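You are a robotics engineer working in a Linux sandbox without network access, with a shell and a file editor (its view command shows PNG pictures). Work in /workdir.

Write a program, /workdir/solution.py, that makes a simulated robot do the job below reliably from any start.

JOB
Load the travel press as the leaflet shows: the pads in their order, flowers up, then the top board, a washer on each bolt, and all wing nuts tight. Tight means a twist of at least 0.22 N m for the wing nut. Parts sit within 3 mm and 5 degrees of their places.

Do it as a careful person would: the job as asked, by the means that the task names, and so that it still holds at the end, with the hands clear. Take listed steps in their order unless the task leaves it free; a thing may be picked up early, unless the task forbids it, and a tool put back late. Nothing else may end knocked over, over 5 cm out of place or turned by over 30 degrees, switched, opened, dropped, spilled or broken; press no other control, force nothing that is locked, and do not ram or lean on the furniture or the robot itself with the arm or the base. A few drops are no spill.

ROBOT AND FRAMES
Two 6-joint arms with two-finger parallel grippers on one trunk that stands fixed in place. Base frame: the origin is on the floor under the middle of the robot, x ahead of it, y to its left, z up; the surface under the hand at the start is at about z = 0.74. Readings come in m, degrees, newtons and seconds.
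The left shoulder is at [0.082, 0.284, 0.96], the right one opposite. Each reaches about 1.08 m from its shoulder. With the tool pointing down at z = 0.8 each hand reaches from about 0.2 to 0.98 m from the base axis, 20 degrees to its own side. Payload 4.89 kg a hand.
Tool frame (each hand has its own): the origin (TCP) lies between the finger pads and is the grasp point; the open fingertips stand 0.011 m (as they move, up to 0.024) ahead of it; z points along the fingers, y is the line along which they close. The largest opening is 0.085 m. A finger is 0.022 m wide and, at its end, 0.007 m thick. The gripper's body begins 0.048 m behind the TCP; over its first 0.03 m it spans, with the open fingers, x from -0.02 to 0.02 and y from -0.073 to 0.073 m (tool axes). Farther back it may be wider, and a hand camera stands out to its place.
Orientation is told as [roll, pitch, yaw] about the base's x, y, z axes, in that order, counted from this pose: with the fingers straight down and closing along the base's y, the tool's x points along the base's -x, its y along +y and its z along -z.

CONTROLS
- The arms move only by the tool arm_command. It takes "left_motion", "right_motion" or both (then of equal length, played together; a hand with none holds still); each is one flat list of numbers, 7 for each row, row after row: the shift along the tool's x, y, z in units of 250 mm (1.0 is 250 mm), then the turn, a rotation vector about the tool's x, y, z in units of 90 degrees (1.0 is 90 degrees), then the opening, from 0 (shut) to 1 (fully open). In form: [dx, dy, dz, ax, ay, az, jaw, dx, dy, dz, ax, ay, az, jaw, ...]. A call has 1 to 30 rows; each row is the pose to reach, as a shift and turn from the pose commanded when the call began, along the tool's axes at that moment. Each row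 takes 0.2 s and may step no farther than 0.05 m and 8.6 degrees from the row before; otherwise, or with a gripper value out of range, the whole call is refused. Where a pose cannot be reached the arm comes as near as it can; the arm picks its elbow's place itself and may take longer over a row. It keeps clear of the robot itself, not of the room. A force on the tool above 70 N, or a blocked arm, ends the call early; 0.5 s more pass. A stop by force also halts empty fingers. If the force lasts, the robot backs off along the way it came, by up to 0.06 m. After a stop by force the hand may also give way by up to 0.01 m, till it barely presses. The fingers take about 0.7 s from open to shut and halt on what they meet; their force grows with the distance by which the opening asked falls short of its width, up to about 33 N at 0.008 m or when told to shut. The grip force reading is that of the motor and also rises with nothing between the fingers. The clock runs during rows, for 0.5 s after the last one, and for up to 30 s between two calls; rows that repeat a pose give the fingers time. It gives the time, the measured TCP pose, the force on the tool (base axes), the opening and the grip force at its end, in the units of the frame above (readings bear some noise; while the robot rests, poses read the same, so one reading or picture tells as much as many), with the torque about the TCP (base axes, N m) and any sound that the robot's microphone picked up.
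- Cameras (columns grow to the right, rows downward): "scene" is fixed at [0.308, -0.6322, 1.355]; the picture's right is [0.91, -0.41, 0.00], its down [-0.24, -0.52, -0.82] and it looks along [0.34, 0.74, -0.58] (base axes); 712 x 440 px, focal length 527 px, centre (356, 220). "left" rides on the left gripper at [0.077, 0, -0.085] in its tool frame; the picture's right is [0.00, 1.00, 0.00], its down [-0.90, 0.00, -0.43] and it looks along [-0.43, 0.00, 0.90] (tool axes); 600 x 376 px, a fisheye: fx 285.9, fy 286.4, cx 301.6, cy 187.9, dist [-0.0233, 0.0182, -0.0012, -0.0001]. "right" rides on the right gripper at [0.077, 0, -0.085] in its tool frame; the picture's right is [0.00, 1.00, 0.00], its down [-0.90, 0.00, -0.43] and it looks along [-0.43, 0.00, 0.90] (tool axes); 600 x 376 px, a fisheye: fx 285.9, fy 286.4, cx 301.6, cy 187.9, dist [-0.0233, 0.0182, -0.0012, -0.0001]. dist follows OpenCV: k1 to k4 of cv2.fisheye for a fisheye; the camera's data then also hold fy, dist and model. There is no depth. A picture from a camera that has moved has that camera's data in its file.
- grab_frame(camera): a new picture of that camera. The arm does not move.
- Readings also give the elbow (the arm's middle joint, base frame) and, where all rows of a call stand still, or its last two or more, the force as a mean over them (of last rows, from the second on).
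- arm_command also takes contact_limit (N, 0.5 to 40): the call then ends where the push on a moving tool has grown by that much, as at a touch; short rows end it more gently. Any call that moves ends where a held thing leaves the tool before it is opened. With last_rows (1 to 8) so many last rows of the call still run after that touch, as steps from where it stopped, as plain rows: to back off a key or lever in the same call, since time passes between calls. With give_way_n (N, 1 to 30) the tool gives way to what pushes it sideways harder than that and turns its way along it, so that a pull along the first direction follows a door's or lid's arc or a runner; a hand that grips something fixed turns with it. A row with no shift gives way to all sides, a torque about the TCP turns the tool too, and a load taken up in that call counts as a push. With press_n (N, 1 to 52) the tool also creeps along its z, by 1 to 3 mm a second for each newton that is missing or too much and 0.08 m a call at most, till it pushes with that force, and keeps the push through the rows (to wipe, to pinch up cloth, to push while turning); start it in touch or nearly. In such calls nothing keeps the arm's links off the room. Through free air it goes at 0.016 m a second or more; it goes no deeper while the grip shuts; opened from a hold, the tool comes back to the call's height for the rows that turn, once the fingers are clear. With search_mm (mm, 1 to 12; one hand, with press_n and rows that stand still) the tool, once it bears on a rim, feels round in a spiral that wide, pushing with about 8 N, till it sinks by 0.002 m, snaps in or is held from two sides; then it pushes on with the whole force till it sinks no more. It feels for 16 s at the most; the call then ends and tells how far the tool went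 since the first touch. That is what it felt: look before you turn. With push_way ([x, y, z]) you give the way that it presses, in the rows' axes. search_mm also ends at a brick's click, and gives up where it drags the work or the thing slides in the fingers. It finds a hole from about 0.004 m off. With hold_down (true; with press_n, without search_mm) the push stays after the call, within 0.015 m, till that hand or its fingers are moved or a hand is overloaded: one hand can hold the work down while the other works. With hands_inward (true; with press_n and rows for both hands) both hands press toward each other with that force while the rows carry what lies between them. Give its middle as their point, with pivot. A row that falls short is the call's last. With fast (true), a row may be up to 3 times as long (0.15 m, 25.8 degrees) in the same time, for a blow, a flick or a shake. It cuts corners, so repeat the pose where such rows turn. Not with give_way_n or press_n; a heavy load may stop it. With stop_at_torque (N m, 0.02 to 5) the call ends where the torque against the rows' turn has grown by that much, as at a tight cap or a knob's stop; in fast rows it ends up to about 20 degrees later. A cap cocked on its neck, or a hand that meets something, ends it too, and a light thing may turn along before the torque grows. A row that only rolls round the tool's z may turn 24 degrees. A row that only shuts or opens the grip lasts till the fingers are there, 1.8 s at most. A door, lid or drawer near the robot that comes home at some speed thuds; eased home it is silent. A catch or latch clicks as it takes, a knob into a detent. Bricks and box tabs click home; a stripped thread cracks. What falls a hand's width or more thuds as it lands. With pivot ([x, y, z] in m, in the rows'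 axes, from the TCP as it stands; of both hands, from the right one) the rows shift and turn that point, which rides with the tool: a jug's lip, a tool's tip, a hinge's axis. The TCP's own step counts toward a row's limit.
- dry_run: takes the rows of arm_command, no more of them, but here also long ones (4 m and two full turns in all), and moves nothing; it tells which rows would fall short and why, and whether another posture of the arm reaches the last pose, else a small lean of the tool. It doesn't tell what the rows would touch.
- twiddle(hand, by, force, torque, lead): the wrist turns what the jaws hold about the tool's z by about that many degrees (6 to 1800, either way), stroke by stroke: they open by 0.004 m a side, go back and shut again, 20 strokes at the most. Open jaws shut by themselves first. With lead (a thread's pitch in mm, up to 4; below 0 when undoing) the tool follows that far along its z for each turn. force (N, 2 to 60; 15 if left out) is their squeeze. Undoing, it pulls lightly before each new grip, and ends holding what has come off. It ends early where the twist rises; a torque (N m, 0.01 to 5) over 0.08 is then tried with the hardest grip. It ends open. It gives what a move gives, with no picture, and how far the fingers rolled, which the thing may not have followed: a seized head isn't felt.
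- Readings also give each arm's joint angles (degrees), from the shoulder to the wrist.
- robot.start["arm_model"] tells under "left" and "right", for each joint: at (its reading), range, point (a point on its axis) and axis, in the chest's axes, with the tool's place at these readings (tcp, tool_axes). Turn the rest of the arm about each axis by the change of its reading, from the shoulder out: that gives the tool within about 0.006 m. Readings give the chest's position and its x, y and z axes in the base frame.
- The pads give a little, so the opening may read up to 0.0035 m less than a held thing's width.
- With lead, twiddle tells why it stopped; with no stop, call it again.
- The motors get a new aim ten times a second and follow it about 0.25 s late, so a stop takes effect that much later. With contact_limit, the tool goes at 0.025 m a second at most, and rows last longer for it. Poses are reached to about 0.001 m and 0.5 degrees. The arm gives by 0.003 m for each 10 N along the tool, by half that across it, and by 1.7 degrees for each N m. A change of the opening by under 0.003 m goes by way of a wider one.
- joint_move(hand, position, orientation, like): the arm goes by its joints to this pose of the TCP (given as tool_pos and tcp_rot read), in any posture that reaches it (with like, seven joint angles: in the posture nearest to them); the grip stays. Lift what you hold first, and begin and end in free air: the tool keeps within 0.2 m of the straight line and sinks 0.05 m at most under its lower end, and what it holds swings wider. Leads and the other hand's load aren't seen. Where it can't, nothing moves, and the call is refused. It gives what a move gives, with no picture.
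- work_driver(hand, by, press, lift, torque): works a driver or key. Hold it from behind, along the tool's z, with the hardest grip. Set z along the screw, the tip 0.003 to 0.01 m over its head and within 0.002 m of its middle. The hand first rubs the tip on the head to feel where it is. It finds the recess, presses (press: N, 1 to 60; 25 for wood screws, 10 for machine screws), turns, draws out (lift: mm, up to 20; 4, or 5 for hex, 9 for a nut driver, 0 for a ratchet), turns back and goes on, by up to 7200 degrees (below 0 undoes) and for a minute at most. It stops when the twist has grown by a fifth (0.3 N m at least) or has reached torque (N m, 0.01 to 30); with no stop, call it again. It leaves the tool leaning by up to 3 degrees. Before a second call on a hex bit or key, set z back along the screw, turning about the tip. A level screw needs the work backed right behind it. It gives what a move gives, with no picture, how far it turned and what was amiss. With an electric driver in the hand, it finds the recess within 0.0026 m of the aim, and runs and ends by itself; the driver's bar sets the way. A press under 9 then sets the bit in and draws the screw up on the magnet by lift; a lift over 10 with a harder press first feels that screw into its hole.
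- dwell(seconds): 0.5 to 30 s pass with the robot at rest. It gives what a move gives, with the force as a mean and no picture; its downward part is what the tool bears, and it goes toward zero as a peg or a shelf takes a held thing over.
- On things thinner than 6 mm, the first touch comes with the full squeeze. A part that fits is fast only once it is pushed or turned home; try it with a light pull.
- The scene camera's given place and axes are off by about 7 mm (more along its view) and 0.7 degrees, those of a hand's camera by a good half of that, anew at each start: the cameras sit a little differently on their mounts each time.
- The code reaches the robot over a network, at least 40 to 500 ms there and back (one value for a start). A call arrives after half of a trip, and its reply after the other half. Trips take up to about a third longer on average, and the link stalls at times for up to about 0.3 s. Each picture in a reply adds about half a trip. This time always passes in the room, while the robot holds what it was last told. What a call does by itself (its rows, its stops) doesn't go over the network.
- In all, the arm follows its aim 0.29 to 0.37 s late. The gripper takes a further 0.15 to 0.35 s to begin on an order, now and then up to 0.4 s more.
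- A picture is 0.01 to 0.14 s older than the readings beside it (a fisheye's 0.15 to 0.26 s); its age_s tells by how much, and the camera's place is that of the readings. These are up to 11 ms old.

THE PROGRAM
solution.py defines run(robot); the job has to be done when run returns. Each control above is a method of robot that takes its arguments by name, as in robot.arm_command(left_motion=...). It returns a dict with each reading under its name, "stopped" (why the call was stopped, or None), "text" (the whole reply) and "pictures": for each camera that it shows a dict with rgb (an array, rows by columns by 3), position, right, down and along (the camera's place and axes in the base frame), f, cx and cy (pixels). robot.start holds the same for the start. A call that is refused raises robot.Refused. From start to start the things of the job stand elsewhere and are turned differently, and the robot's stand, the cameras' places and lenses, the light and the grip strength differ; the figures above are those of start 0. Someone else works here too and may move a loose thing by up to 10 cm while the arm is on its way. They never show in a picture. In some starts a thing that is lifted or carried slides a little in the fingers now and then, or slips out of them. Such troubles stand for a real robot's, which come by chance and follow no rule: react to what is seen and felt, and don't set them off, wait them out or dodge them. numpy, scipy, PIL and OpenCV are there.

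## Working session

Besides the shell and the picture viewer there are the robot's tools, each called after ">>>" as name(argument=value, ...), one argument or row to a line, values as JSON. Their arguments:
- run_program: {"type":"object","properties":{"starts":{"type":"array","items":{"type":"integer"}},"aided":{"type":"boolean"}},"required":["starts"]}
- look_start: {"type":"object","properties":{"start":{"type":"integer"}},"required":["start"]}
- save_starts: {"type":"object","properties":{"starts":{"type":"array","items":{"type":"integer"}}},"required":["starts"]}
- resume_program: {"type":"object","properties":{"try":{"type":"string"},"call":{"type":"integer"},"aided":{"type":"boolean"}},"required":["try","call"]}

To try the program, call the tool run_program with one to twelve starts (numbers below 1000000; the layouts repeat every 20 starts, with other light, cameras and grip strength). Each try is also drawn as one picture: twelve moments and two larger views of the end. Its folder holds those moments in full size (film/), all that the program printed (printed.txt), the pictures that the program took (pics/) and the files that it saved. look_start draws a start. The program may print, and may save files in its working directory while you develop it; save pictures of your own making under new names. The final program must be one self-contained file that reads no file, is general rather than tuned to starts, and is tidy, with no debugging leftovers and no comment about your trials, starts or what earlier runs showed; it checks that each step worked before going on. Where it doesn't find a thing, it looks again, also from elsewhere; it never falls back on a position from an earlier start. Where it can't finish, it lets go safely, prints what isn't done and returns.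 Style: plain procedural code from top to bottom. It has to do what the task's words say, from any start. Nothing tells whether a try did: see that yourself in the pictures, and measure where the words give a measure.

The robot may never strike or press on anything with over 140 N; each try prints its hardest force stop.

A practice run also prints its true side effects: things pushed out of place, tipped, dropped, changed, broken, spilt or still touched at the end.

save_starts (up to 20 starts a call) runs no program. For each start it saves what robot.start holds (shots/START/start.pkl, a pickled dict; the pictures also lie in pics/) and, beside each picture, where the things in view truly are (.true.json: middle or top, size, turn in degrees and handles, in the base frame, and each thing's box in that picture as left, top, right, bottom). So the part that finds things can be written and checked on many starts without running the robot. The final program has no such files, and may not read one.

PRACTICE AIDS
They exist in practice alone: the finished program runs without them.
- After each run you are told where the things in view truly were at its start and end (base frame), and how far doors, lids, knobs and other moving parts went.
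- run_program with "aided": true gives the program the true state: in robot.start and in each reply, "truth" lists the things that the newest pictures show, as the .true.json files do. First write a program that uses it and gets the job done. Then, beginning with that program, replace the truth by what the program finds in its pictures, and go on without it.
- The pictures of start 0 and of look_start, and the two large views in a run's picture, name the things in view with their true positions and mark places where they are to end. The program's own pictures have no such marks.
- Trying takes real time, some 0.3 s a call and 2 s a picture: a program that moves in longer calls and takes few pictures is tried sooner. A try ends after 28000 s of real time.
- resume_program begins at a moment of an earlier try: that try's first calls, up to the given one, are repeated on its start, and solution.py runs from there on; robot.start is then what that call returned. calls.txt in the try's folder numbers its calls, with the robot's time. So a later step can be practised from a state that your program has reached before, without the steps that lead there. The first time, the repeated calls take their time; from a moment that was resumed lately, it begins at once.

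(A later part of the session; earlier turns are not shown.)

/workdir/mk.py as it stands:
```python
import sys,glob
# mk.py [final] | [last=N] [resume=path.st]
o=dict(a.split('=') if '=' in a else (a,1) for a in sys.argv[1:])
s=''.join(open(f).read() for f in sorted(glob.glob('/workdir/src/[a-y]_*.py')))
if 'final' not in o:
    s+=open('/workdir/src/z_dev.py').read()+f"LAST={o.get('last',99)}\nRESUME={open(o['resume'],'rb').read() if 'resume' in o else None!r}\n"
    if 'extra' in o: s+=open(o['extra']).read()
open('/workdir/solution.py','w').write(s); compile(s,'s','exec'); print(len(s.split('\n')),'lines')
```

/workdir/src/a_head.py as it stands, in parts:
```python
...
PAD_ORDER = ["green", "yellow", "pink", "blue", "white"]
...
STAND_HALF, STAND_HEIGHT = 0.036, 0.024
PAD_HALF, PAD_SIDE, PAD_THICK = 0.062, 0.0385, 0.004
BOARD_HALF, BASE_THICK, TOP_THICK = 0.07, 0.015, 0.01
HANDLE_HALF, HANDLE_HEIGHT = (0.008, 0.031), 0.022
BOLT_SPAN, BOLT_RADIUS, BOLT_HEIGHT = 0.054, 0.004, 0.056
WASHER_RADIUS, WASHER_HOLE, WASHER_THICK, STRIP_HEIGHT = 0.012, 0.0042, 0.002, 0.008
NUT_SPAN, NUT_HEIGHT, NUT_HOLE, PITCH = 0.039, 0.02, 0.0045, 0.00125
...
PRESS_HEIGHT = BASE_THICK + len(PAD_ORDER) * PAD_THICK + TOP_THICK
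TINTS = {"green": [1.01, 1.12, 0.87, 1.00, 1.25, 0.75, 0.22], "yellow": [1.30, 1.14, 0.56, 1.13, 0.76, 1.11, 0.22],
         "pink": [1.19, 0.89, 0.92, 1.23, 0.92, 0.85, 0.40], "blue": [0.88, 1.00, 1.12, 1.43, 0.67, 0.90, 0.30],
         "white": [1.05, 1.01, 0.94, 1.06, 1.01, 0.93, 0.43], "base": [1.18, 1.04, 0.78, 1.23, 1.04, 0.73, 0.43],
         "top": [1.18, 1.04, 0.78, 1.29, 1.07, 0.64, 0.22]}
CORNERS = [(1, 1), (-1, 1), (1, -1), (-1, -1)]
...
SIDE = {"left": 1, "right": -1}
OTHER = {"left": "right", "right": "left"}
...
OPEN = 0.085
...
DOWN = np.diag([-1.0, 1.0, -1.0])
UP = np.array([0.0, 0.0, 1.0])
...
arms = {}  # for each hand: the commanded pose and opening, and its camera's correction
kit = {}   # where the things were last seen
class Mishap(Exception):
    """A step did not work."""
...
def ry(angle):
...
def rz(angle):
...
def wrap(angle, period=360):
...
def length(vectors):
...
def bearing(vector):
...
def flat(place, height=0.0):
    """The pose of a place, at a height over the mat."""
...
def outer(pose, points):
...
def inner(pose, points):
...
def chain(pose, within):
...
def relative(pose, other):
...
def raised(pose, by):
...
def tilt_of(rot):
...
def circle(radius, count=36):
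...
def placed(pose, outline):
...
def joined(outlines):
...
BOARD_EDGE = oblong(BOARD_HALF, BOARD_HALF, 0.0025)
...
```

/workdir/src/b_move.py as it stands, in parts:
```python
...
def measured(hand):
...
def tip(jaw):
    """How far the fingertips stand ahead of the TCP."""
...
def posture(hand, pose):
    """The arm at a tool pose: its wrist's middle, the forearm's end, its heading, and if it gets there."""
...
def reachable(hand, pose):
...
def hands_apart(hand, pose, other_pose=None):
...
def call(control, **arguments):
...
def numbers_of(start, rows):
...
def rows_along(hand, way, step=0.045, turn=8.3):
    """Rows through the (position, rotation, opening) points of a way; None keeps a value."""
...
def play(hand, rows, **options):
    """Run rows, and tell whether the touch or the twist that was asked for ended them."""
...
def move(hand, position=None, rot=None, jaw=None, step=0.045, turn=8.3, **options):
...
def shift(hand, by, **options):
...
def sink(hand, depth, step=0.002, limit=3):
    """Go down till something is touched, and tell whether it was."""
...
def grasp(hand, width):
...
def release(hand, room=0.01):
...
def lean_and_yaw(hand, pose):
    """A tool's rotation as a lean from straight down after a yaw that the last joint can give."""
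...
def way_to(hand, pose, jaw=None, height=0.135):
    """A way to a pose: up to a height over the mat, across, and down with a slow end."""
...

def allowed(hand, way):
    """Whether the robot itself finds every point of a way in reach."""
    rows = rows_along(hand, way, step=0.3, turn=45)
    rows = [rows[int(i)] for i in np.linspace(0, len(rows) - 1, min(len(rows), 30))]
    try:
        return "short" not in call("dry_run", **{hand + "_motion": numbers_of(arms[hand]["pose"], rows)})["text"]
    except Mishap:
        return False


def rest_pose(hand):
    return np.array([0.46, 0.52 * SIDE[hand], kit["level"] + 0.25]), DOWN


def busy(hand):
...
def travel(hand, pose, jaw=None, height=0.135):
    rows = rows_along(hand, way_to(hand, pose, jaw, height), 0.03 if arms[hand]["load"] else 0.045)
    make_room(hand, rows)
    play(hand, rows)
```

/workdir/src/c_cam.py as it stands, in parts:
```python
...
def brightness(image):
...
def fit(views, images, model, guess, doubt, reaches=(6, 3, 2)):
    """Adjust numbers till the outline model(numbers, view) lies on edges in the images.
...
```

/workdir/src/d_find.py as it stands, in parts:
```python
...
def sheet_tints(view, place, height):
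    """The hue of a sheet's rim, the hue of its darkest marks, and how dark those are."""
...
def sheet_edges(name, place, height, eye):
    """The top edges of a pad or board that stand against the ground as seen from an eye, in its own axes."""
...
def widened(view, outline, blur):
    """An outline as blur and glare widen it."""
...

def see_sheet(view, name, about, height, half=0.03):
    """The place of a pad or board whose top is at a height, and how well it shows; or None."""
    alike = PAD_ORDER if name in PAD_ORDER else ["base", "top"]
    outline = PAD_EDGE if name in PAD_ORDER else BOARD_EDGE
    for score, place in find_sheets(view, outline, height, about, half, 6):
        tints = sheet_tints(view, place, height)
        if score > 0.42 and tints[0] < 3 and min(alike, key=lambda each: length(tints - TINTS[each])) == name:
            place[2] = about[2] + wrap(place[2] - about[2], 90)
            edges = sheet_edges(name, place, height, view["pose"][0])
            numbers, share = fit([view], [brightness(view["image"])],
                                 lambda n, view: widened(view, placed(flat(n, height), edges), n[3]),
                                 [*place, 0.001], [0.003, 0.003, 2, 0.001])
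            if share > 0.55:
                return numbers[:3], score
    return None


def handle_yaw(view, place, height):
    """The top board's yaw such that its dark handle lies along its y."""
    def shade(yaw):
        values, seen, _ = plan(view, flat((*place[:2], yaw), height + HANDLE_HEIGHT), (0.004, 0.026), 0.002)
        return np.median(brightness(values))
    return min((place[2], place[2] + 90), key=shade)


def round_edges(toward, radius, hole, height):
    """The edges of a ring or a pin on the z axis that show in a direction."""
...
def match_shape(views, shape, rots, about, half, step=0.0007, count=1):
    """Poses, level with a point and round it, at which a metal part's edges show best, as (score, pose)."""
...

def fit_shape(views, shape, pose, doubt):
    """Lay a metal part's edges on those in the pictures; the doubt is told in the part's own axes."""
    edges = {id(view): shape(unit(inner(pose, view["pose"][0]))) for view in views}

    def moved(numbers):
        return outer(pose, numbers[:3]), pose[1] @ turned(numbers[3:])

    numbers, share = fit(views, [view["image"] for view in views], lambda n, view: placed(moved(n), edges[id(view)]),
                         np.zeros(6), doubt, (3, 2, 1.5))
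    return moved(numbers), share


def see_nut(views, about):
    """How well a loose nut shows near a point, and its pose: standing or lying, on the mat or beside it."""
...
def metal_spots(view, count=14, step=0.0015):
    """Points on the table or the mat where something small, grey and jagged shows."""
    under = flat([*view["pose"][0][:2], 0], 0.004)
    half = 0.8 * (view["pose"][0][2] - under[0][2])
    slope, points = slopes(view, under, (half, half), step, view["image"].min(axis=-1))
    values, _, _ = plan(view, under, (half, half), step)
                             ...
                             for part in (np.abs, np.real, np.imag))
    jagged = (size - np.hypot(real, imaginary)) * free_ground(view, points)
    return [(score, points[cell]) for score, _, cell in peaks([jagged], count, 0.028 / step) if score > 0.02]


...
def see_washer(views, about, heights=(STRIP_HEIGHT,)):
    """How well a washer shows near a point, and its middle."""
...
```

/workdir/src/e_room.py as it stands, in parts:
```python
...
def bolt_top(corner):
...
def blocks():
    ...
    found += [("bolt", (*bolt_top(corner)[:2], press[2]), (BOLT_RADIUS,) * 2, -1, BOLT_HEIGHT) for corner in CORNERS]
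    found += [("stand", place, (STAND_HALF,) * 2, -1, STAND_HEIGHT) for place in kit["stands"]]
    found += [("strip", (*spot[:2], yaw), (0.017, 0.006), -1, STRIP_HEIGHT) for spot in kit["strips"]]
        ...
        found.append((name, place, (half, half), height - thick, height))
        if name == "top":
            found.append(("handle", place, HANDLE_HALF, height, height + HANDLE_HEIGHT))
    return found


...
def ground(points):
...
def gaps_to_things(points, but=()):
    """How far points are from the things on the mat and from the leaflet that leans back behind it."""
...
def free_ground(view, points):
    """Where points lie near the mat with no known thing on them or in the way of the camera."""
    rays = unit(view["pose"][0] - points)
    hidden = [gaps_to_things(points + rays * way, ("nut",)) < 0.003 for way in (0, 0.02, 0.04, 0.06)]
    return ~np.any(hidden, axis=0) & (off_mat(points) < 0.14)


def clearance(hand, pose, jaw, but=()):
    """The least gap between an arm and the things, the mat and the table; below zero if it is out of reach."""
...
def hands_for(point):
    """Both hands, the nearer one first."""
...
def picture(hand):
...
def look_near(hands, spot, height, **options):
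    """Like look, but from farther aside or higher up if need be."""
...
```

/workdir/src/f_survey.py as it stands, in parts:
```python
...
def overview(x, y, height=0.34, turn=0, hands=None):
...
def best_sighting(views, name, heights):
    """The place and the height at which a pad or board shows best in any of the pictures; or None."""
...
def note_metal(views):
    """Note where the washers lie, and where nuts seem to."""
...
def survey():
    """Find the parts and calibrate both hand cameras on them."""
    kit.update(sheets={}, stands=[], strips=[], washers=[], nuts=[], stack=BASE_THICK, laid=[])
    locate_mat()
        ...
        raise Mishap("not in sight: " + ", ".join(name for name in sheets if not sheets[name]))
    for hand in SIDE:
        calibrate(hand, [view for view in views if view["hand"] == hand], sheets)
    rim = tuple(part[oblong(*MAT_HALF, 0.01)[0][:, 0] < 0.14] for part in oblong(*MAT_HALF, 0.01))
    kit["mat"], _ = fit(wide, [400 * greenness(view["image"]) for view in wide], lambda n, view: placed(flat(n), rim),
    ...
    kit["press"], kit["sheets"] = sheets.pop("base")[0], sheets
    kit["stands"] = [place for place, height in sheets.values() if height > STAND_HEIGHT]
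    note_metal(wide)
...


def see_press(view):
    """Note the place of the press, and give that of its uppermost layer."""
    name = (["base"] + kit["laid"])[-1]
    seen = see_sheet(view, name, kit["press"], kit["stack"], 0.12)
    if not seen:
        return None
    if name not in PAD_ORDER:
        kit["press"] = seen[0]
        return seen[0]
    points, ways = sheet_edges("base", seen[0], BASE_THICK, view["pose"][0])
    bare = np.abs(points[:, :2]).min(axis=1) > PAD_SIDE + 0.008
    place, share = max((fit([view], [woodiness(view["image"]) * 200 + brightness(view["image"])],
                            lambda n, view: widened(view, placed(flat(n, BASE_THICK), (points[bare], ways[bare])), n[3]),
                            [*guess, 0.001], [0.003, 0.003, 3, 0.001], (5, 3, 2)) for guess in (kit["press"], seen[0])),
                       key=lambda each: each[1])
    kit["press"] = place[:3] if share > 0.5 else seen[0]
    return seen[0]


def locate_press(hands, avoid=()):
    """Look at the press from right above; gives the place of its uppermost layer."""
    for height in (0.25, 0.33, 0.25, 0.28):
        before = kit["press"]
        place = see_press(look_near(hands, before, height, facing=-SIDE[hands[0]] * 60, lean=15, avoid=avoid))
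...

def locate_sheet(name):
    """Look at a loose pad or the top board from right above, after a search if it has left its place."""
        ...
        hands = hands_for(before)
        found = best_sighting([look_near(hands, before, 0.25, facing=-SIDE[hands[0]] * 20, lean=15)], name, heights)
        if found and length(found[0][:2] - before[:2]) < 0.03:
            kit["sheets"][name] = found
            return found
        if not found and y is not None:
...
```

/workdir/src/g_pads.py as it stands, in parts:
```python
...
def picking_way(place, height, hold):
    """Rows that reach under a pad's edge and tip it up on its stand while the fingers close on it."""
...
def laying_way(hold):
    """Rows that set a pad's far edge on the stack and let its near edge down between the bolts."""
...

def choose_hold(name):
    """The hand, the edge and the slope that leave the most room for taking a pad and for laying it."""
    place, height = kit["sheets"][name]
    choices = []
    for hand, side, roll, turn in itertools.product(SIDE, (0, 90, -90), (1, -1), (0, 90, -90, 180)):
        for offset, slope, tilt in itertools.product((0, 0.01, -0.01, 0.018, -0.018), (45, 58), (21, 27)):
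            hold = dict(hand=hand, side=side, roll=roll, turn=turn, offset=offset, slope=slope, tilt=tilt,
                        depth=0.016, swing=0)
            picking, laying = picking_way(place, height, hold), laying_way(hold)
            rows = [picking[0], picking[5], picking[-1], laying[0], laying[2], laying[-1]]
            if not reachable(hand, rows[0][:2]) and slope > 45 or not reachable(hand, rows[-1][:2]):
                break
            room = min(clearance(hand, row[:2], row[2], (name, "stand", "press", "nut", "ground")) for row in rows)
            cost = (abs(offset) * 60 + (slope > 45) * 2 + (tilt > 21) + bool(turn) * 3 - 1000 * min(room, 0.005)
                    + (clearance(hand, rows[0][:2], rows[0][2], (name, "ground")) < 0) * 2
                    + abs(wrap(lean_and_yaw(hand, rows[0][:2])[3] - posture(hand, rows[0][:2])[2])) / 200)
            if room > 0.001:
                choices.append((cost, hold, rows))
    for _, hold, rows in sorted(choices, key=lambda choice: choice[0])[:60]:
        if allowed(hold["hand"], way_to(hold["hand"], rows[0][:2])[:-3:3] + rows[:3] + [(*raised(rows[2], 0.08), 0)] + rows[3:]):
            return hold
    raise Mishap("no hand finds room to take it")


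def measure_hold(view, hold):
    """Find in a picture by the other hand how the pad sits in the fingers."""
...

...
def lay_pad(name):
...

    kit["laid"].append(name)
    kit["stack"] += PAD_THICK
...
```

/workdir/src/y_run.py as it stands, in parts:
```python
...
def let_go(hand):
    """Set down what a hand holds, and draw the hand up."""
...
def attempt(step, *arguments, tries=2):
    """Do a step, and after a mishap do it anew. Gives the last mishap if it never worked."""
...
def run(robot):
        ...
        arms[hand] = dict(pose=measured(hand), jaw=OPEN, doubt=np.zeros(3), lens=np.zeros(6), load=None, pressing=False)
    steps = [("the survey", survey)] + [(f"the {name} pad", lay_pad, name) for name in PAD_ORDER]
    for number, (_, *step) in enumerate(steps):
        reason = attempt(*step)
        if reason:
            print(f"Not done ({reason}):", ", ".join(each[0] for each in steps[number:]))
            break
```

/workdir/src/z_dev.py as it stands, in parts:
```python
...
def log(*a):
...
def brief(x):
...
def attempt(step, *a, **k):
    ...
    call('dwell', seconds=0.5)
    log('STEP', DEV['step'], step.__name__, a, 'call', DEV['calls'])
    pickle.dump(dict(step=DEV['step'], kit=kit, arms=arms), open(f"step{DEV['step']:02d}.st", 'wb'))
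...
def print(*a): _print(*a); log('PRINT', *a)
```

```bash
cd /workdir && grep -v "travel\|/look" runs/011_start2/log.txt | cut -c1-900 | awk '{ if (length($0)>260 && $0 !~ /= survey/) print substr($0,1,260); else print }' | sed -n 12,50p; grep "= survey" runs/011_start2/log.txt | cut -c700-1500
```

```text
40 PIC s010_left_survey.pkl 
44 PIC s011_left_survey.pkl 
   = calibrate None [0.0066, -0.004, 0.0004, 0.0356, 0.1471, -0.1291] 2.6s
   = calibrate None [0.0062, -0.0019, -0.0001, 0.3104, 0.3798, 0.0773] 1.9s
   = survey None {'level': 0.749, 'sheets': {'green': [[0.6267, 0.2506, 3.0713], 0.028], 'yellow': [[0.4697, 0.4054, -3.9552], 0.028], 'pink': [[0.6267, 0.4054, 2.151], 0.028], 'blue': [[0.4698, 0.2506, -1.9874], 0.028], 'white': [[0.6264, -0.2647, 3.9123], 0.028], 'top': [[0.62, -0.1049, -0.1216], 0.01]}, 'stands': [[0.6267, 0.2506, 3.0713], [0.4697, 0.4054, -3.9552], [0.6267, 0.4054, 2.151], [0.4698, 0.2506, -1.9874], [0.6264, -0.2647, 3.9123]], 'strips': [[0.4976, -0.2016, 0.758], [0.4974, -0.0696, 0.758], [0.4974, -0.2672, 0.758], [0.4975, -0.1356, 0.758]], 'washers': [[0.4976, -0.2016, 0.758], [0.4974, -0.0696, 0.758], [0.4974, -0.2672, 0.758], [0.4975, -0.1356, 0.758]], 'nuts': [[0.6328, 0.2005, 0.753], [0.3644, -0.3358, 0.753], [0.4467, -0.0598, 0.753], [0.4092, 0.0317, 0.753], [0.3764, -0.2563, 0.753]], 'stack': 0.015, 'laid': [], 'mat': [0.5526, 0.0708, -0.0408], 'press': [0.551
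45 89.2  l [548.1,195.9,887.0] [-0.3,15.2,74.9] [0.3,0.1,0.4] T -0.01 o 85.2 0.0  
STEP 2 lay_pad ('green',) call 45
49 PIC s012_left_locate_sheet.pkl 
   = locate_sheet [[0.6269, 0.2508, 3.0274], 0.028]  1.8s
   = choose_hold {'hand': 'right', 'side': 90, 'roll': 1, 'turn': 0, 'offset': -0.01, 'slope': 45, 'tilt': 21, 'depth': 0.016, 'swing': 0}  13.5s
51 114.0 lay_pad/make_room l [460.0,519.6,998.8] [-0.2,-0.1,-0.1] [0.0,0.3,-0.5] T 0.0 o 85.2 0.0  
53 121.3 lay_pad/sink r [640.3,178.5,788.0] [44.9,0.0,3.0] [0.2,0.6,-0.8] T 0.01 o 30.0 0.1  
54 122.7 lay_pad r [639.5,194.8,787.0] [44.9,0.0,3.0] [-0.7,0.1,0.6] T 0.01 o 30.0 0.1  
55 124.9 lay_pad r [639.6,189.9,813.8] [67.1,0.2,3.0] [0.0,0.3,0.9] T -0.06 o 4.2 5.0  | green[626,252,789]-87,22
56 130.8 lay_pad/grasp r [639.6,189.8,813.7] [67.2,0.2,3.1] [-0.2,-0.3,0.2] T -0.05 o 4.2 5.2  
57 132.2 lay_pad r [639.7,189.7,842.6] [67.1,0.2,3.1] [-0.1,-0.8,0.1] T 0.02 o 4.2 4.7  | green[627,252,816]-87,23
62 PIC s013_left_locate_press.pkl 
   = see_press [0.5517, 0.0706, 0.065] [0.5517, 0.0706, 0.065] 0.2s
63 145.2 lay_pad r [560.9,7.1,872.2] [65.9,-0.1,-0.1] [-0.3,1.4,0.2] T 0.0 o 4.2 5.1  | green[551,69,844]-90,24
65 PIC s014_left_lay_pad.pkl 
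   = measure_hold True [-0.0101, 0.0174, -0.0691] 0.2s
66 148.0 lay_pad r [561.9,8.8,872.1] [66.0,-0.1,-0.1] [-0.8,0.3,-0.3] T 0.0 o 4.2 5.0  | green[552,71,844]-90,24
67 150.8 lay_pad r [561.3,9.0,822.5] [66.0,-0.1,-0.1] [0.3,-1.2,-0.4] T 0.0 o 4.2 5.2  | green[552,71,795]-90,24
68 152.2 lay_pad r [561.4,12.1,820.4] [66.0,-0.1,-0.1] [-1.0,-0.2,-0.2] T 0.05 o 4.2 5.3  | green[552,74,793]-90,24
69 154.5 lay_pad r [561.9,14.5,794.4] [45.2,0.1,0.1] [-0.6,-1.9,2.7] T -0.04 o 27.7 0.0  | green[552,72,773]-90,7
70 156.3 lay_pad r [561.6,-5.2,793.7] [45.2,0.2,0.0] [-1.0,-0.3,0.6] T 0.02 o 27.7 0.2  | green[552,72,766]-90,0
71 157.7 lay_pad r [561.2,-65.3,873.6] [45.3,0.1,0.0] [-0.4,-0.1,0.2] T -0.02 o 27.7 0.2  
73 PIC s015_left_lay_pad.pkl 
   = see_press None [0.5517, 0.0706, 0.065] 0.2s
78 PIC s016_left_locate_press.pkl 
   = see_press None [0.5517, 0.0706, 0.065] 0.2s
82 PIC s017_left_locate_press.pkl 
   = see_press None [0.5517, 0.0706, 0.065] 0.2s
86 PIC s018_left_locate_press.pkl 
   = see_press None [0.5517, 0.0706, 0.065] 0.2s
90 PIC s019_left_locate_press.pkl 
   = see_press None [0.5517, 0.0706, 0.065] 0.2s
PRINT lay_pad green - the press does not look as it should
91 182.8 let_go l [577.7,25.3,927.5] [-0.1,15.1,-60.1] [0.4,0.2,0.1] T 0.0 o 85.2 0.1  
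28, 0.2005, 0.753], [0.3644, -0.3358, 0.753], [0.4467, -0.0598, 0.753], [0.4092, 0.0317, 0.753], [0.3764, -0.2563, 0.753]], 'stack': 0.015, 'laid': [], 'mat': [0.5526, 0.0708, -0.0408], 'press': [0.5519, 0.0708, -0.1311]} 29.9s
```

```bash
cd /workdir && python - <<'E'
s=open('src/d_find.py').read()
i=s.index('def see_sheet('); j=s.index('def handle_yaw(')
s=s[:i]+'''def looks_like(view, name, place, height):
    tints = sheet_tints(view, place, height)
    alike = PAD_ORDER if name in PAD_ORDER else ["base", "top"]
    return length(tints - TINTS[name]) < 0.45 and min(alike, key=lambda each: length(tints - TINTS[each])) == name


def see_sheet(view, name, about, height, half, cover=None):
    """The place of a pad or board whose top is at a height, and how well it shows; or None.

    A cover is the name and the height of a pad that leaves only the board's corners bare.
    """
    for score, place in find_sheets(view, PAD_EDGE if name in PAD_ORDER else BOARD_EDGE, height, about, half, 6):
        shown, shown_height = cover or (name, height)
        if score > (0.25 if cover else 0.42) and looks_like(view, shown, place, shown_height):
            place[2] = about[2] + wrap(place[2] - about[2], 90)
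            points, ways = sheet_edges(name, place, height, view["pose"][0])
            bare = np.abs(points[:, :2]).min(axis=1) >= (PAD_SIDE + 0.008 if cover else 0)
            numbers, share = fit([view], [brightness(view["image"])],
                                 lambda n, view: widened(view, placed(flat(n, height), (points[bare], ways[bare])), n[3]),
                                 [*place, 0.001], [0.003, 0.003, 2, 0.001])
            if share > 0.55:
                return numbers[:3], score
    return None


'''+s[j:]
s=s.replace('''    jagged = (size - np.hypot(real, imaginary)) * free_ground(view, points)
''','''    jagged = (size - np.hypot(real, imaginary)) * cv2.resize(np.float32(free_ground(view, points[::4, ::4])), size.shape)
''')
s+='''def bolt_edges(toward):
    points, ways = round_edges(toward, BOLT_RADIUS, 0, 0.008)
    return points - UP * 0.008, ways


'''
open('src/d_find.py','w').write(s)

s=open('src/e_room.py').read()
s=s.replace('''< 0.003 for way in (0, 0.02, 0.04, 0.06)]''','''< 0.003 for way in np.arange(0, 0.08, 0.008)]''')
open('src/e_room.py','w').write(s)

s=open('src/f_survey.py').read()
i=s.index('def see_press('); j=s.index('def locate_sheet(')
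s=s[:i]+'''def see_press(view):
    """Note the place of the press, if it shows with the layer on top that it should have by now."""
    name = (["base"] + kit["laid"])[-1]
    if name in PAD_ORDER:
        seen = see_sheet(view, "base", kit["press"], BASE_THICK, 0.12, (name, kit["stack"]))
    else:
        seen = see_sheet(view, name, kit["press"], kit["stack"], 0.12)
    if seen:
        kit["press"] = seen[0]
    return bool(seen)


def locate_press(hands, avoid=()):
    """Look at the press from right above, and give that picture."""
    for height in (0.25, 0.33, 0.25, 0.28):
        before = kit["press"]
        view = look_near(hands, before, height, facing=-SIDE[hands[0]] * 60, lean=15, avoid=avoid)
        if see_press(view) and length(kit["press"][:2] - before[:2]) < 0.02:
            return view
    raise Mishap("the press does not look as it should")


'''+s[j:]
s=s.replace('''        found = best_sighting([look_near(hands, before, 0.25, facing=-SIDE[hands[0]] * 20, lean=15)], name, heights)
''','''        view = look_near(hands, before, 0.25, facing=-SIDE[hands[0]] * 20, lean=15)
        found = best_sighting([view], name, heights)
''').replace('''            kit["sheets"][name] = found
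            return found''','''            if name == "top":
                found[0][2] = handle_yaw(view, *found)
            kit["sheets"][name] = found
            return found''')
open('src/f_survey.py','w').write(s)

s=open('src/g_pads.py').read()
i=s.index('def choose_hold('); j=s.index('def measure_hold(')
s=s[:i]+'''def choose_hold(name):
    """The plainest choice of hand, edge and slope that leaves room for taking a pad and for laying it."""
    def awkwardness(hold):
        sideways = abs(wrap(place[2] + hold["side"] + SIDE[hold["hand"]] * 75))
        return (60 * abs(hold["offset"]) + 2 * (hold["slope"] > 45) + (hold["tilt"] > 21) + 3 * bool(hold["turn"])
                + sideways / 100 + 0.5 * (hold["roll"] == SIDE[hold["hand"]]))

    place, height = kit["sheets"][name]
    options = dict(hand=SIDE, side=(0, 90, -90), roll=(1, -1), turn=(0, 90, -90, 180), slope=(45, 58), tilt=(21, 27),
                   offset=(0, 0.01, -0.01, 0.018, -0.018), depth=[0.016], swing=[0])
    holds = sorted((dict(zip(options, values)) for values in itertools.product(*options.values())), key=awkwardness)
    for room, most, ignored in ((0.003, 3, ()), (0.003, 4.5, ("nut",)), (0.0005, 99, ("nut",))):
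        for hold in (hold for hold in holds if awkwardness(hold) < most):
            hand, picking, laying = hold["hand"], picking_way(place, height, hold), laying_way(hold)
            rows = [picking[0], picking[5], picking[-1], laying[0], laying[2], laying[-1]]
            but = (name, "stand", "ground", *ignored)
            if (all(reachable(hand, row) for row in rows)
                    and all(clearance(hand, row[:2], row[2], but) > room for row in rows[:3])
                    and all(clearance(hand, row[:2], row[2], (*but, "press")) > room for row in rows[3:])
                    and allowed(hand, way_to(hand, rows[0][:2])[:-3:3] + rows)):
                return hold
    raise Mishap("no hand finds room to take it")


'''+s[j:]
i=s.index('    kit["laid"].append(name)')
s=s[:i]+'''    confirm_layer(name, PAD_THICK, watcher)


def confirm_layer(name, thickness, hand):
    """See that a pad or the top board lies flat and square on the press."""
    kit.update(laid=kit["laid"] + [name], stack=kit["stack"] + thickness)
    try:
        view = locate_press([hand])
        if name in PAD_ORDER:
            place, share = fit([view], [view["image"]], lambda n, view: placed(flat(n, kit["stack"]), PAD_EDGE),
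                               kit["press"], [0.003, 0.003, 4])
            off = place - kit["press"]
            if share < 0.5 or length(off[:2]) > 0.0035 or abs(off[2]) > 5:
                print("pad off", name, off, share)
    except Mishap:
        kit.update(laid=kit["laid"][:-1], stack=kit["stack"] - thickness)
        raise
    del kit["sheets"][name]


'''
s=s.replace("holds = sorted(","choices = sorted(").replace("(hold for hold in holds if","(hold for hold in choices if")
open('src/g_pads.py','w').write(s)

s=open('src/y_run.py').read()
s=s.replace('''for name in PAD_ORDER]
''','''for name in PAD_ORDER]
    steps += [("the top board", lay_top)]
    for part, step in (("washer", lay_washer), ("nut", start_nut), ("tightening nut", tighten_nut)):
        steps += [(f"{part} {number + 1}", step, corner) for number, corner in enumerate(CORNERS)]
''')
s+='''    for hand in SIDE:
        attempt(travel, hand, rest_pose(hand), OPEN)
'''
open('src/y_run.py','w').write(s)
s=open('src/b_move.py').read()
s=s.replace('''    rows = rows_along(hand, way_to(hand, pose, jaw, height), 0.03 if arms[hand]["load"] else 0.045)
''','''    rows = rows_along(hand, way_to(hand, pose, jaw, height), 0.03 if arms[hand]["load"] else 0.045)
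''')
open('src/b_move.py','w').write(s)
E
cat > src/h_parts.py <<'E'
# ---------------------------------------------------------------- the top board and the washers

def upright(point, yaw):
    return np.array(point, float), rz(yaw) @ DOWN


def strain(hand, pose):
    """How far a pose turns the last joint from its middle."""
    return abs(lean_and_yaw(hand, pose)[3] - posture(hand, pose)[2])


def first_allowed(choices):
    """The first (hand, pose, later pose) that the robot itself finds in reach."""
    for hand, pose, later in itertools.islice(choices, 25):
        if allowed(hand, way_to(hand, pose)) and allowed(hand, way_to(hand, later)):
            return hand, pose, later
    raise Mishap("no hand finds room to take it")


def pick_up(hand, pose, jaw, width):
    """Take a part at a tool pose and lift it clear. Gives the pose at which the fingers shut."""
    travel(hand, raised(pose, 0.025), jaw)
    if sink(hand, 0.025, 0.004, 4):
        if measured(hand)[0][2] > pose[0][2] + 0.003:
            raise Mishap("the fingers met something on the way down")
        shift(hand, UP * 0.0007)
    move(hand, jaw=width + 0.004)
    for _ in range(3):
        miss = pose[0] - measured(hand)[0]
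        if length(miss) > 0.001:
            shift(hand, 0.7 * miss)
    grasp(hand, width)
    shut = measured(hand)
    shift(hand, UP * 0.03, step=0.01)
    return shut


def seat(hand, aim, depth, enough):
    """Lower the held part over a bolt, feeling round for it; at the aim the part would just touch the bolt."""
    trim = np.zeros(3)
    for number in range(22):
        goal = aim + rz(137.5 * number)[:, 0] * 0.0004 * np.sqrt(max(0, number - 2))
        move(hand, goal + trim + UP * 0.002, step=0.002)
        for _ in range(3):
            miss = (goal - measured(hand)[0]) * [1, 1, 0]
            if length(miss) > 0.0005:
                trim += 0.5 * miss
                move(hand, goal + trim + UP * 0.002)
        sink(hand, 0.002 + depth, 0.001)
        if measured(hand)[0][2] < aim[2] - enough:
            return
        trim *= 0.5
        move(hand, np.array([*arms[hand]["pose"][0][:2], max(aim[2], measured(hand)[0][2]) + 0.003]))
    raise Mishap("it does not go over the bolt")


def lay_top():
    place, height = locate_sheet("top")
    reach = 0.003 + tip(0)

    def choices():
        for turn, hand, side in itertools.product((0, 180), hands_for(place), (90, -90)):
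            pose = upright(flat(place, height + reach)[0], place[2] - SIDE[hand] * side)
            later = upright(flat(kit["press"], PRESS_HEIGHT + reach)[0], kit["press"][2] + turn - SIDE[hand] * side)
            if clearance(hand, pose, 0.04, ("top", "handle")) > 0 and reachable(hand, later):
                yield hand, pose, later

    hand, pose, later = first_allowed(choices())
    within = relative(pick_up(hand, pose, 0.04, 2 * HANDLE_HALF[0]), flat(place, height))
    turn = round(wrap(bearing(chain(later, within)[1][:, 0]) - kit["press"][2]) / 180) * 180
    shift(hand, UP * 0.05, step=0.02)
    locate_press([OTHER[hand]])

    def aim():
        board = flat(kit["press"] + [0, 0, turn], BOLT_HEIGHT + TOP_THICK)
        return chain(board, relative(within, (np.zeros(3), np.eye(3))))

    travel(hand, raised(aim(), 0.015), height=0.1)
    view = picture(hand)
    board = chain(measured(hand), within)
    holes = [placed((np.array([*corner, 0]) * BOLT_SPAN, np.eye(3)), circle(0.005, 24)) for corner in CORNERS]
    board, share = fit_shape([view], lambda toward: joined(holes), board, [0.003, 0.003, 0.001, 1, 0.3, 0.5], (10, 5, 3, 2))
    log("top in hand", brief(relative(chain(measured(hand), within), board)), share)
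    within = relative(measured(hand), board)
    move(hand, *raised(aim(), 0.005), step=0.004)
    seat(hand, aim()[0], 0.007, 0.004)
    sink(hand, 0.022, 0.003, 6)
    if measured(hand)[0][2] > aim()[0][2] - (BOLT_HEIGHT - kit["stack"]) + 0.004:
        play(hand, [(*arms[hand]["pose"], 0.0)] * 10, press_n=8)
    release(hand, 0.02)
    shift(hand, UP * 0.04)
    confirm_layer("top", TOP_THICK, hand)


def locate_bolt(hand, corner, facing=None):
    """The top of a bolt as seen from right above, and that picture."""
    for _ in range(3):
        about = bolt_top(corner)
        view = look_near([hand], about, BOLT_HEIGHT + 0.15, facing=facing)
        score, pose = match_shape([view], bolt_edges, [np.eye(3)], about, 0.008, 0.0004)[0]
        pose, share = fit_shape([view], bolt_edges, pose, [0.002, 0.002, 1e-6, 1e-3, 1e-3, 1e-3])
        log("bolt", score, share, pose[0] - about, pose[0])
        if score > 0.6 and length(pose[0] - about) < 0.004:
            return pose[0], view
        locate_press([hand])
    raise Mishap("the bolt is not in sight")


def check_hold(view, shape, within):
    """The pose of a small part in the fingers, as its own hand's camera sees it now."""
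    tool = measured(view["hand"])
    expected = chain(tool, within)
    score, pose = match_shape([view], shape, [expected[1]], expected[0], 0.008, 0.0004)[0]
    pose, share = fit_shape([view], shape, pose, [0.002, 0.002, 0.0005, 3, 8, 2])
    log("in hand", score, share, brief(relative(expected, pose)))
    return within


def search_metal():
    """Look over the mat and round it for washers and nuts."""
    note_metal([overview(x, y, 0.31) for x, y in ((-0.1, 0.3), (-0.1, 0.05), (0.06, 0.05), (0.06, -0.2),
                                                   (-0.12, -0.2), (-0.1, -0.42), (0.06, -0.42))])


def nearest(kind, point):
    """Strike the washer or nut nearest to a point from the list, and give its spot."""
    if not kit[kind]:
        search_metal()
    if not kit[kind]:
        raise Mishap(f"no more {kind} are in sight")
    return kit[kind].pop(int(np.argmin([length(spot[:2] - point[:2]) for spot in kit[kind]])))


def locate_washer():
    for _ in range(6):
        about = nearest("washers", kit["press"])
        view = look_near(hands_for(about), about, 0.17, facing=kit["mat"][2])
        score, middle = see_washer([view], about)
        log("washer", score, middle)
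        if score > 0.7:
            return middle
    raise Mishap("no washer is in sight")


def lay_washer(corner):
    middle = locate_washer()
    reach = tip(0) - 0.0035
    jaw = 2 * WASHER_RADIUS + 0.012

    def choices():
        for room, hand, turn in itertools.product((0.002, -0.004), hands_for(middle), (0, 180, 15, -15, 30, -30)):
            pose = upright(middle + UP * reach, kit["mat"][2] + turn)
            if clearance(hand, pose, jaw, ("ground", "strip")) > room:
                yield hand, pose, upright(bolt_top(corner) + UP * reach, kit["press"][2])

    hand, pose, later = first_allowed(choices())
    shut = pick_up(hand, pose, jaw, 2 * WASHER_RADIUS)
    bolt, view = locate_bolt(hand, corner, kit["press"][2])
    within = check_hold(view, washer_edges, (inner(shut, middle) * [1, 0, 1], DOWN))
    aim = bolt + UP * WASHER_THICK / 2 - later[1] @ within[0]
    travel(hand, (aim + UP * 0.006, later[1]), height=0.1)
    seat(hand, aim, 0.006, 0.004)
    sink(hand, 0.004, 0.002)
    release(hand)
    shift(hand, UP * 0.03, step=0.015)
    view = locate_press([hand])
    score, pose = match_shape([view], washer_edges, [np.eye(3)], bolt_top(corner) - UP * 0.0105, 0.006, 0.0005)[0]
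    log("washer on", score, pose[0] - bolt_top(corner))


# ---------------------------------------------------------------- the wing nuts

def locate_nut():
    for _ in range(8):
        about = nearest("nuts", kit["press"])
        views = [look_near(hands_for(about), about, 0.17, facing=kit["mat"][2], lean=10)]
        hand, facing = views[0]["hand"], bearing(-arms[views[0]["hand"]]["pose"][1][:, 0])
        for side in (1, -1):
            spot = views[0]["pose"][0] + rz(facing) @ [-0.06, side * 0.06, 0]
            views.append(look_near([hand], spot, 0.16, facing=facing, lean=10))
        score, pose = see_nut(views, about)
        if score > 0.4:
            return pose
    raise Mishap("no nut is in sight")


def wing_grip(nut, flip, lean, low):
    """The tool pose that takes a nut by its wing tips, leaning about them, with the fingers' lowest corner at a height."""
    tips = outer(nut, [0, 0, 0.005])
    rot = rz(bearing(nut[1][:, 1]) - 90 + flip) @ ry(lean) @ DOWN
    sine, cosine = np.sin(np.radians(lean)), np.cos(np.radians(lean))
    return tips - rot[:, 2] * (tip(NUT_SPAN) - (tips[2] - low - 0.011 * abs(sine)) / cosine), rot


def free_spots(hand):
    """Points on the mat with much room round them."""
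    spots = [outer(flat(kit["mat"]), [x, SIDE[hand] * y, 0]) for y in np.arange(0.12, 0.38, 0.02)
             for x in np.arange(-0.12, 0.1, 0.02)]
    return sorted(spots, key=lambda spot: 0.05 * length(spot[:2]) - min(0.06, gaps_to_things(spot + UP * 0.004)))


def stand_nut(nut):
    """Move a nut that lies, leans or is hard to get at to a free spot, and leave it standing there."""
    lying = tilt_of(nut[1]) > 50
    low = kit["level"] + ground(nut[0]) + (0.0005 if lying else 0.004)

    def choices():
        for room, hand, lean, flip in itertools.product((0.002, -0.004), hands_for(nut[0]),
                                                        (15, -15, 25, -25) if lying else (0, 15, -15, 30, -30), (0, 180)):
            pose = wing_grip(nut, flip, lean, low)
            if clearance(hand, pose, NUT_SPAN + 0.01, ("ground",)) < room:
                continue
            within = relative(pose, nut)
            needed = np.degrees(np.arctan2(within[1][0, 2], -within[1][2, 2]))
            if abs(needed) > 82:
                continue
            for spot, yaw in itertools.product(free_spots(hand)[:4], (0, 45, -45, 90, -90, 135, -135)):
                rot = rz(yaw) @ ry(np.clip(needed, -62, 62)) @ DOWN
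                later = spot + UP * (NUT_HEIGHT / 2) - rot @ within[0], rot
                if clearance(hand, raised(later, 0.003), NUT_SPAN + 0.01, ("ground",)) > 0.002:
                    yield hand, pose, later

    hand, pose, later = first_allowed(choices())
    within = relative(pick_up(hand, pose, NUT_SPAN + 0.01, NUT_SPAN - 0.001), nut)
    travel(hand, raised(later, 0.015))
    sink(hand, 0.016, 0.002)
    kit["nuts"].append(outer(measured(hand), within[0]))
    release(hand, 0.016)
    shift(hand, UP * 0.04, step=0.01)


def turn_nut(hand, angle, pace, **options):
    """Roll the tool about its own axis, clockwise from above."""
    position, rot = arms[hand]["pose"]
    count = int(np.ceil(abs(angle) / pace))
    return play(hand, [(position, rot @ rz(angle * (row + 1) / count), arms[hand]["jaw"]) for row in range(count)], **options)


def start_nut(corner):
    for _ in range(5):
        nut = locate_nut()
        low = nut[0][2] - NUT_HEIGHT / 2 + 0.006
        choices = [(hand, pose, upright(bolt_top(corner) + UP * 0.03, 0)) for hand in hands_for(nut[0])
                   for pose in sorted((wing_grip(nut, flip, 0, low) for flip in (0, 180)), key=lambda pose: strain(hand, pose))
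                   if clearance(hand, pose, NUT_SPAN + 0.01, ("ground",)) > 0 and allowed(hand, way_to(hand, pose))]
        if choices and tilt_of(nut[1]) < 8:
            break
        stand_nut(nut)
    else:
        raise Mishap("the nut does not stand up")
    hand, pose, later = choices[0]
    shut = pick_up(hand, pose, NUT_SPAN + 0.01, NUT_SPAN)
    yaw = posture(hand, later)[2] + 140
    bolt, view = locate_bolt(hand, corner, kit["press"][2])
    within = check_hold(view, nut_edges, (inner(shut, nut[0]) * [1, 0, 1], DOWN))
    aim = upright(bolt + UP * NUT_HEIGHT / 2 - rz(yaw) @ DOWN @ within[0], yaw)
    travel(hand, raised(aim, 0.006), height=0.115)
    seat(hand, aim[0], 0.003, 0.0011)
    for _ in range(2):
        shift(hand, -UP * 0.0006)
        turn_nut(hand, 140, 12)
    release(hand)
    shift(hand, UP * 0.025, step=0.012)
    see_nut_on_bolt(hand, corner)


def see_nut_on_bolt(hand, corner):
    about = bolt_top(corner) + UP * 0.005
    view = look_near([hand], about, BOLT_HEIGHT + 0.16, facing=-SIDE[hand] * 40)
    score, pose = match_shape([view], nut_edges, [rz(yaw) for yaw in range(0, 180, 3)], about, 0.01, 0.0005)[0]
    pose, share = fit_shape([view], nut_edges, pose, [0.002, 0.002, 1e-6, 1, 1, 4])
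    log("nut on", score, share, pose[0] - about)
    if score < 0.45:
        raise Mishap("the nut is not on its bolt")
    return pose


def hold_press(hand, corner):
    """Press on the top board's edge across from a bolt, so that the press cannot turn with the nut."""
    def choices():
        for (x, y), lean, swing, roll in itertools.product(((0, -corner[1]), (-corner[0], 0)), (40, 28), (0, 30, -30), (1, -1)):
            spot = outer(flat(kit["press"], kit["stack"]), [0.055 * x, 0.055 * y, 0])
            rot = rz(kit["press"][2] + bearing([-x, -y]) + swing) @ ry(-lean) @ rz(90 * roll * SIDE[hand]) @ DOWN
            pose = spot + UP * 0.005 - rot[:, 2] * tip(0), rot
            if clearance(hand, pose, 0, ("press",)) > 0.004 and all(
                    hands_apart(hand, pose, upright(bolt_top(corner) + UP * 0.025, yaw)) > 0.125 for yaw in (-90, 0, 90)):
                yield hand, pose, pose

    _, pose, _ = first_allowed(choices())
    travel(hand, raised(pose, 0.012), 0.0)
    if not sink(hand, 0.02, 0.002, 4):
        raise Mishap("the press is not where it was seen")
    arms[hand]["pressing"] = True
    play(hand, [(*arms[hand]["pose"], 0.0)] * 5, press_n=12, hold_down=True, push_way=(-arms[hand]["pose"][1][2]).tolist())


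def tighten_nut(corner):
    hand = "left" if corner[1] > 0 else "right"
    locate_press([hand])
    hold_press(OTHER[hand], corner)
    nut = see_nut_on_bolt(hand, corner)
    spot = flat([*nut[0][:2], 0], BOLT_HEIGHT + 0.002 + tip(NUT_SPAN))[0]
    heading = posture(hand, upright(spot, 0))[2]
    yaw = heading + 50 + wrap(bearing(nut[1][:, 0]) - heading - 50, 180)
    travel(hand, raised(upright(spot, yaw), 0.02), NUT_SPAN + 0.01, height=0.11)
    if sink(hand, 0.02, 0.004, 4):
        raise Mishap("the fingers met the nut")
    for stroke in range(20):
        grasp(hand, NUT_SPAN)
        shift(hand, -UP * PITCH / 2)
        arms[hand]["load"] = None
        if turn_nut(hand, min(179, yaw - heading + 90), 6, stop_at_torque=0.36):
            break
        yaw -= min(179, yaw - heading + 90)
        release(hand)
        turn_nut(hand, -179.9, 23)
        yaw += 179.9
    call("dwell", seconds=1)
    for _ in range(4):
        turn_nut(hand, 4, 2)
    release(hand)
    shift(hand, UP * 0.03, step=0.015)
    let_go(OTHER[hand])


E
python - <<'E'
s=open('/workdir/src/d_find.py').read()
s=s.replace("def fit_shape(views, shape, pose, doubt):","def fit_shape(views, shape, pose, doubt, reaches=(3, 2, 1.5)):").replace("np.zeros(6), doubt, (3, 2, 1.5))","np.zeros(6), doubt, reaches)")
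open('/workdir/src/d_find.py','w').write(s)
E
cat > lg.sh <<'E'
# lg.sh run from to  : log without travel lines
awk -v a="^STEP $2 " -v b="^STEP $3 " '$0~a{p=1} $0~b{p=0} p' /workdir/runs/$1/log.txt | awk '($0 !~ /travel|make_room/ || $0 ~ />>/) && ($0 !~ /PIC/ || $0 ~ /\|/)' | cut -c1-${4:-200}
E
python mk.py
```

```text
1521 lines
```

>>> run_program(
  starts=[2],
  aided=true,
)

```text
start 2: the program ran to its end; ended at 315 s after 166 calls; force stops 0; side effects: none; picture: runs/012_start2/film.png
truly, at the start (base frame, m): green blotting pad middle [0.627, 0.25, 0.775], turned -87.0 degrees; yellow blotting pad middle [0.47, 0.405, 0.775], turned -94.0 degrees; pink blotting pad middle [0.627, 0.405, 0.775], turned -88.0 degrees; blue blotting pad middle [0.47, 0.25, 0.775], turned -92.0 degrees; white blotting pad middle [0.627, -0.265, 0.775], turned -86.0 degrees; travel press top middle [0.62, -0.105, 0.765], turned -90.0 degrees; washer middle [0.498, -0.07, 0.758], turned -90.0 degrees; washer middle [0.498, -0.136, 0.758], turned -90.0 degrees; washer middle [0.498, -0.202, 0.758], turned -90.0 degrees; washer middle [0.498, -0.268, 0.758], turned -90.0 degrees; wing nut middle [0.374, -0.257, 0.75], turned 175.0 degrees; wing nut middle [0.448, -0.063, 0.759], turned -71.0 degrees; wing nut middle [0.364, -0.335, 0.75], turned -112.0 degrees; wing nut middle [0.411, 0.029, 0.759], turned -135.0 degrees; travel press work board middle [0.552, 0.07, 0.756], turned -90.0 degrees; travel press base middle [0.552, 0.07, 0.777], turned -90.0 degrees
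truly, at the end (base frame, m): green blotting pad middle [0.552, 0.072, 0.766], turned -90.0 degrees; yellow blotting pad middle [0.552, 0.072, 0.77], turned -90.0 degrees; pink blotting pad middle [0.552, 0.072, 0.774], turned -91.0 degrees; blue blotting pad middle [0.47, 0.25, 0.775], turned -92.0 degrees; white blotting pad middle [0.627, -0.265, 0.775], turned -86.0 degrees; travel press top middle [0.62, -0.105, 0.765], turned -90.0 degrees; washer middle [0.498, -0.07, 0.758], turned -90.0 degrees; washer middle [0.498, -0.136, 0.758], turned -90.0 degrees; washer middle [0.498, -0.202, 0.758], turned -90.0 degrees; washer middle [0.498, -0.268, 0.758], turned -90.0 degrees; wing nut middle [0.374, -0.257, 0.75], turned 175.0 degrees; wing nut middle [0.448, -0.063, 0.759], turned -71.0 degrees; wing nut middle [0.364, -0.335, 0.75], turned -112.0 degrees; wing nut middle [0.411, 0.029, 0.759], turned -135.0 degrees
lay_pad blue - the fingers met something beside it
lay_pad blue - the fingers met something beside it
Not done (the fingers met something beside it): the blue pad, the white pad, the top board, washer 1, washer 2, washer 3, washer 4, nut 1, nut 2, nut 3, nut 4, tightening nut 1, tightening nut 2, tightening nut 3, tightening nut 4
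```

```bash
cd /workdir && grep "choose_hold\|STEP\|measure_hold" runs/012_start2/log.txt; sh lg.sh 012_start2 5 6 | head -8; wc -l src/*
```

```text
STEP 1 survey () call 1
STEP 2 lay_pad ('green',) call 45
   = choose_hold {'hand': 'right', 'side': 90, 'roll': 1, 'turn': 0, 'slope': 45, 'tilt': 21, 'offset': -0.018, 'depth': 0.016, 'swing': 0}  0.1s
   = measure_hold True [-0.0181, 0.0181, -0.3221] 0.2s
STEP 3 lay_pad ('yellow',) call 77
   = choose_hold {'hand': 'left', 'side': -90, 'roll': -1, 'turn': 0, 'slope': 45, 'tilt': 21, 'offset': 0.01, 'depth': 0.016, 'swing': 0}  0.1s
   = measure_hold True [0.0087, 0.0161, 0.864] 0.2s
STEP 4 lay_pad ('pink',) call 108
   = choose_hold {'hand': 'left', 'side': -90, 'roll': -1, 'turn': 0, 'slope': 45, 'tilt': 21, 'offset': 0, 'depth': 0.016, 'swing': 0}  0.0s
   = measure_hold True [-0.0008, 0.017, -0.4867] 0.2s
STEP 5 lay_pad ('blue',) call 139
   = choose_hold {'hand': 'left', 'side': -90, 'roll': -1, 'turn': 0, 'slope': 45, 'tilt': 21, 'offset': 0, 'depth': 0.016, 'swing': 0}  0.0s
   = choose_hold {'hand': 'left', 'side': -90, 'roll': -1, 'turn': 0, 'slope': 45, 'tilt': 21, 'offset': 0, 'depth': 0.016, 'swing': 0}  0.0s
STEP 6 travel ('left', (array([0.46 , 0.52 , 0.999]), array([[-1.,  0.,  0.],
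STEP 7 travel ('right', (array([ 0.46 , -0.52 ,  0.999]), array([[-1.,  0.,  0.],
STEP 5 lay_pad ('blue',) call 139
140 DRY lay_pad/locate_sheet/look_near/look/allowed left hand would fall short: row 9, 10, 11, 12 (row 9: the arm would meet the other arm; short by 0.035 m and 3.0 degrees; no clear posture reaches t
141 DRY lay_pad/locate_sheet/look_near/look/allowed left hand would fall short: row 8, 9, 10, 11, 12 (row 8: the arm would meet the other arm; short by 0.005 m and 1.0 degrees; no clear posture reache
142 DRY lay_pad/locate_sheet/look_near/look/allowed left hand would fall short: row 9 (row 9: the arm would meet the other arm; short by 0.004 m and 0.0 degrees; no clear posture reaches the last pose
143 DRY lay_pad/locate_sheet/look_near/look/allowed left hand would fall short: row 8, 9, 10, 11, 12 (row 8: the arm would meet the other arm; short by 0.005 m and 1.0 degrees; no clear posture reache
   = locate_sheet [[0.4696, 0.2504, -1.9101], 0.028]  2.2s
   = choose_hold {'hand': 'left', 'side': -90, 'roll': -1, 'turn': 0, 'slope': 45, 'tilt': 21, 'offset': 0, 'depth': 0.016, 'swing': 0}  0.0s
151 289.4 lay_pad/sink l [471.4,323.8,788.5] [-44.8,0.0,-2.0] [-0.4,0.3,1.6] T -0.02 o 30.1 0.1 >> TOUCH 
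  155 src/a_head.py
  220 src/b_move.py
  138 src/c_cam.py
  195 src/d_find.py
  107 src/e_room.py
  132 src/f_survey.py
  135 src/g_pads.py
  325 src/h_parts.py
   45 src/y_run.py
   66 src/z_dev.py
 1518 total
```

```bash
cd /workdir && cat > ed.py <<'E'
import glob
def sub(old,new,count=1):
    hits=[f for f in sorted(glob.glob('/workdir/src/*.py')) if old in open(f).read()]
    assert len(hits)==1,(hits,old[:80])
    s=open(hits[0]).read(); assert count==0 or s.count(old)==count,(s.count(old),old[:80]); open(hits[0],'w').write(s.replace(old,new))
def put(name,new):
    "replace a top-level function"
    import re
    hits=[f for f in sorted(glob.glob('/workdir/src/[a-y]*.py')) if re.search(rf'^def {name}\(',open(f).read(),re.M)]
    assert len(hits)==1,(hits,name)
    s=open(hits[0]).read(); i=re.search(rf'^def {name}\(',s,re.M).start()
    m=re.search(r'^\S',s[i+1:][s[i+1:].index('\n'):],re.M); j=len(s) if not m else i+1+s[i+1:].index('\n')+m.start()
    open(hits[0],'w').write(s[:i]+(new.strip('\n')+'\n\n\n' if new.strip() else '')+s[j:])
E
python - <<'E'
from ed import *
sub('''found += [("stand", place, (STAND_HALF,) * 2, -1, STAND_HEIGHT) for place in kit["stands"]]''','''found += [(name + " stand", place, (STAND_HALF,) * 2, -1, STAND_HEIGHT) for name, place in kit["stands"].items()]''')
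sub('''kit["stands"] = [place for place, height in sheets.values() if height > STAND_HEIGHT]''','''kit["stands"] = {name: place for name, (place, height) in sheets.items() if height > STAND_HEIGHT}''')
sub('stands=[]','stands={}')
sub('''but = (name, "stand", "ground", *ignored)''','''but = (name, name + " stand", "ground", *ignored)''')
put('allowed','''
def allowed(hand, way):
    """Whether the robot itself finds every point of a way in reach, once an idle other hand has made room."""
    rows = rows_along(hand, way, step=0.3, turn=45)
    rows = [rows[int(i)] for i in np.linspace(0, len(rows) - 1, min(len(rows), 30))]
    motion = {hand + "_motion": numbers_of(arms[hand]["pose"], rows)}
    try:
        text = call("dry_run", **motion)["text"]
    except Mishap:
        return False
    if "other arm" in text and make_room(hand, rows, 0.25):
        text = call("dry_run", **motion)["text"]
    return "short" not in text
''')
put('make_room','''
def make_room(hand, poses, needed=0.17):
    """Send the other hand aside if it is idle and near any of these poses; tells whether it went."""
    def room(pose):
        return min(hands_apart(hand, each[:2], pose) for each in poses)

    other = OTHER[hand]
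    if busy(other) or room(arms[other]["pose"]) > needed:
        return False
    aside = [(rest_pose(other)[0] + [-0.6 * out, SIDE[other] * out, 0], DOWN) for out in (0, 0.1, 0.2)]
    pose = next((pose for pose in aside if room(pose) > needed), aside[-1])
    if length(pose[0] - arms[other]["pose"][0]) < 0.02:
        return False
    play(other, rows_along(other, way_to(other, pose)))
    return True
''')
sub("log('STEP', DEV['step'], step.__name__, a,","log('STEP', DEV['step'], step.__name__, a[:1],")
E
python mk.py resume=runs/012_start2/step05.st
```

```text
1530 lines
```

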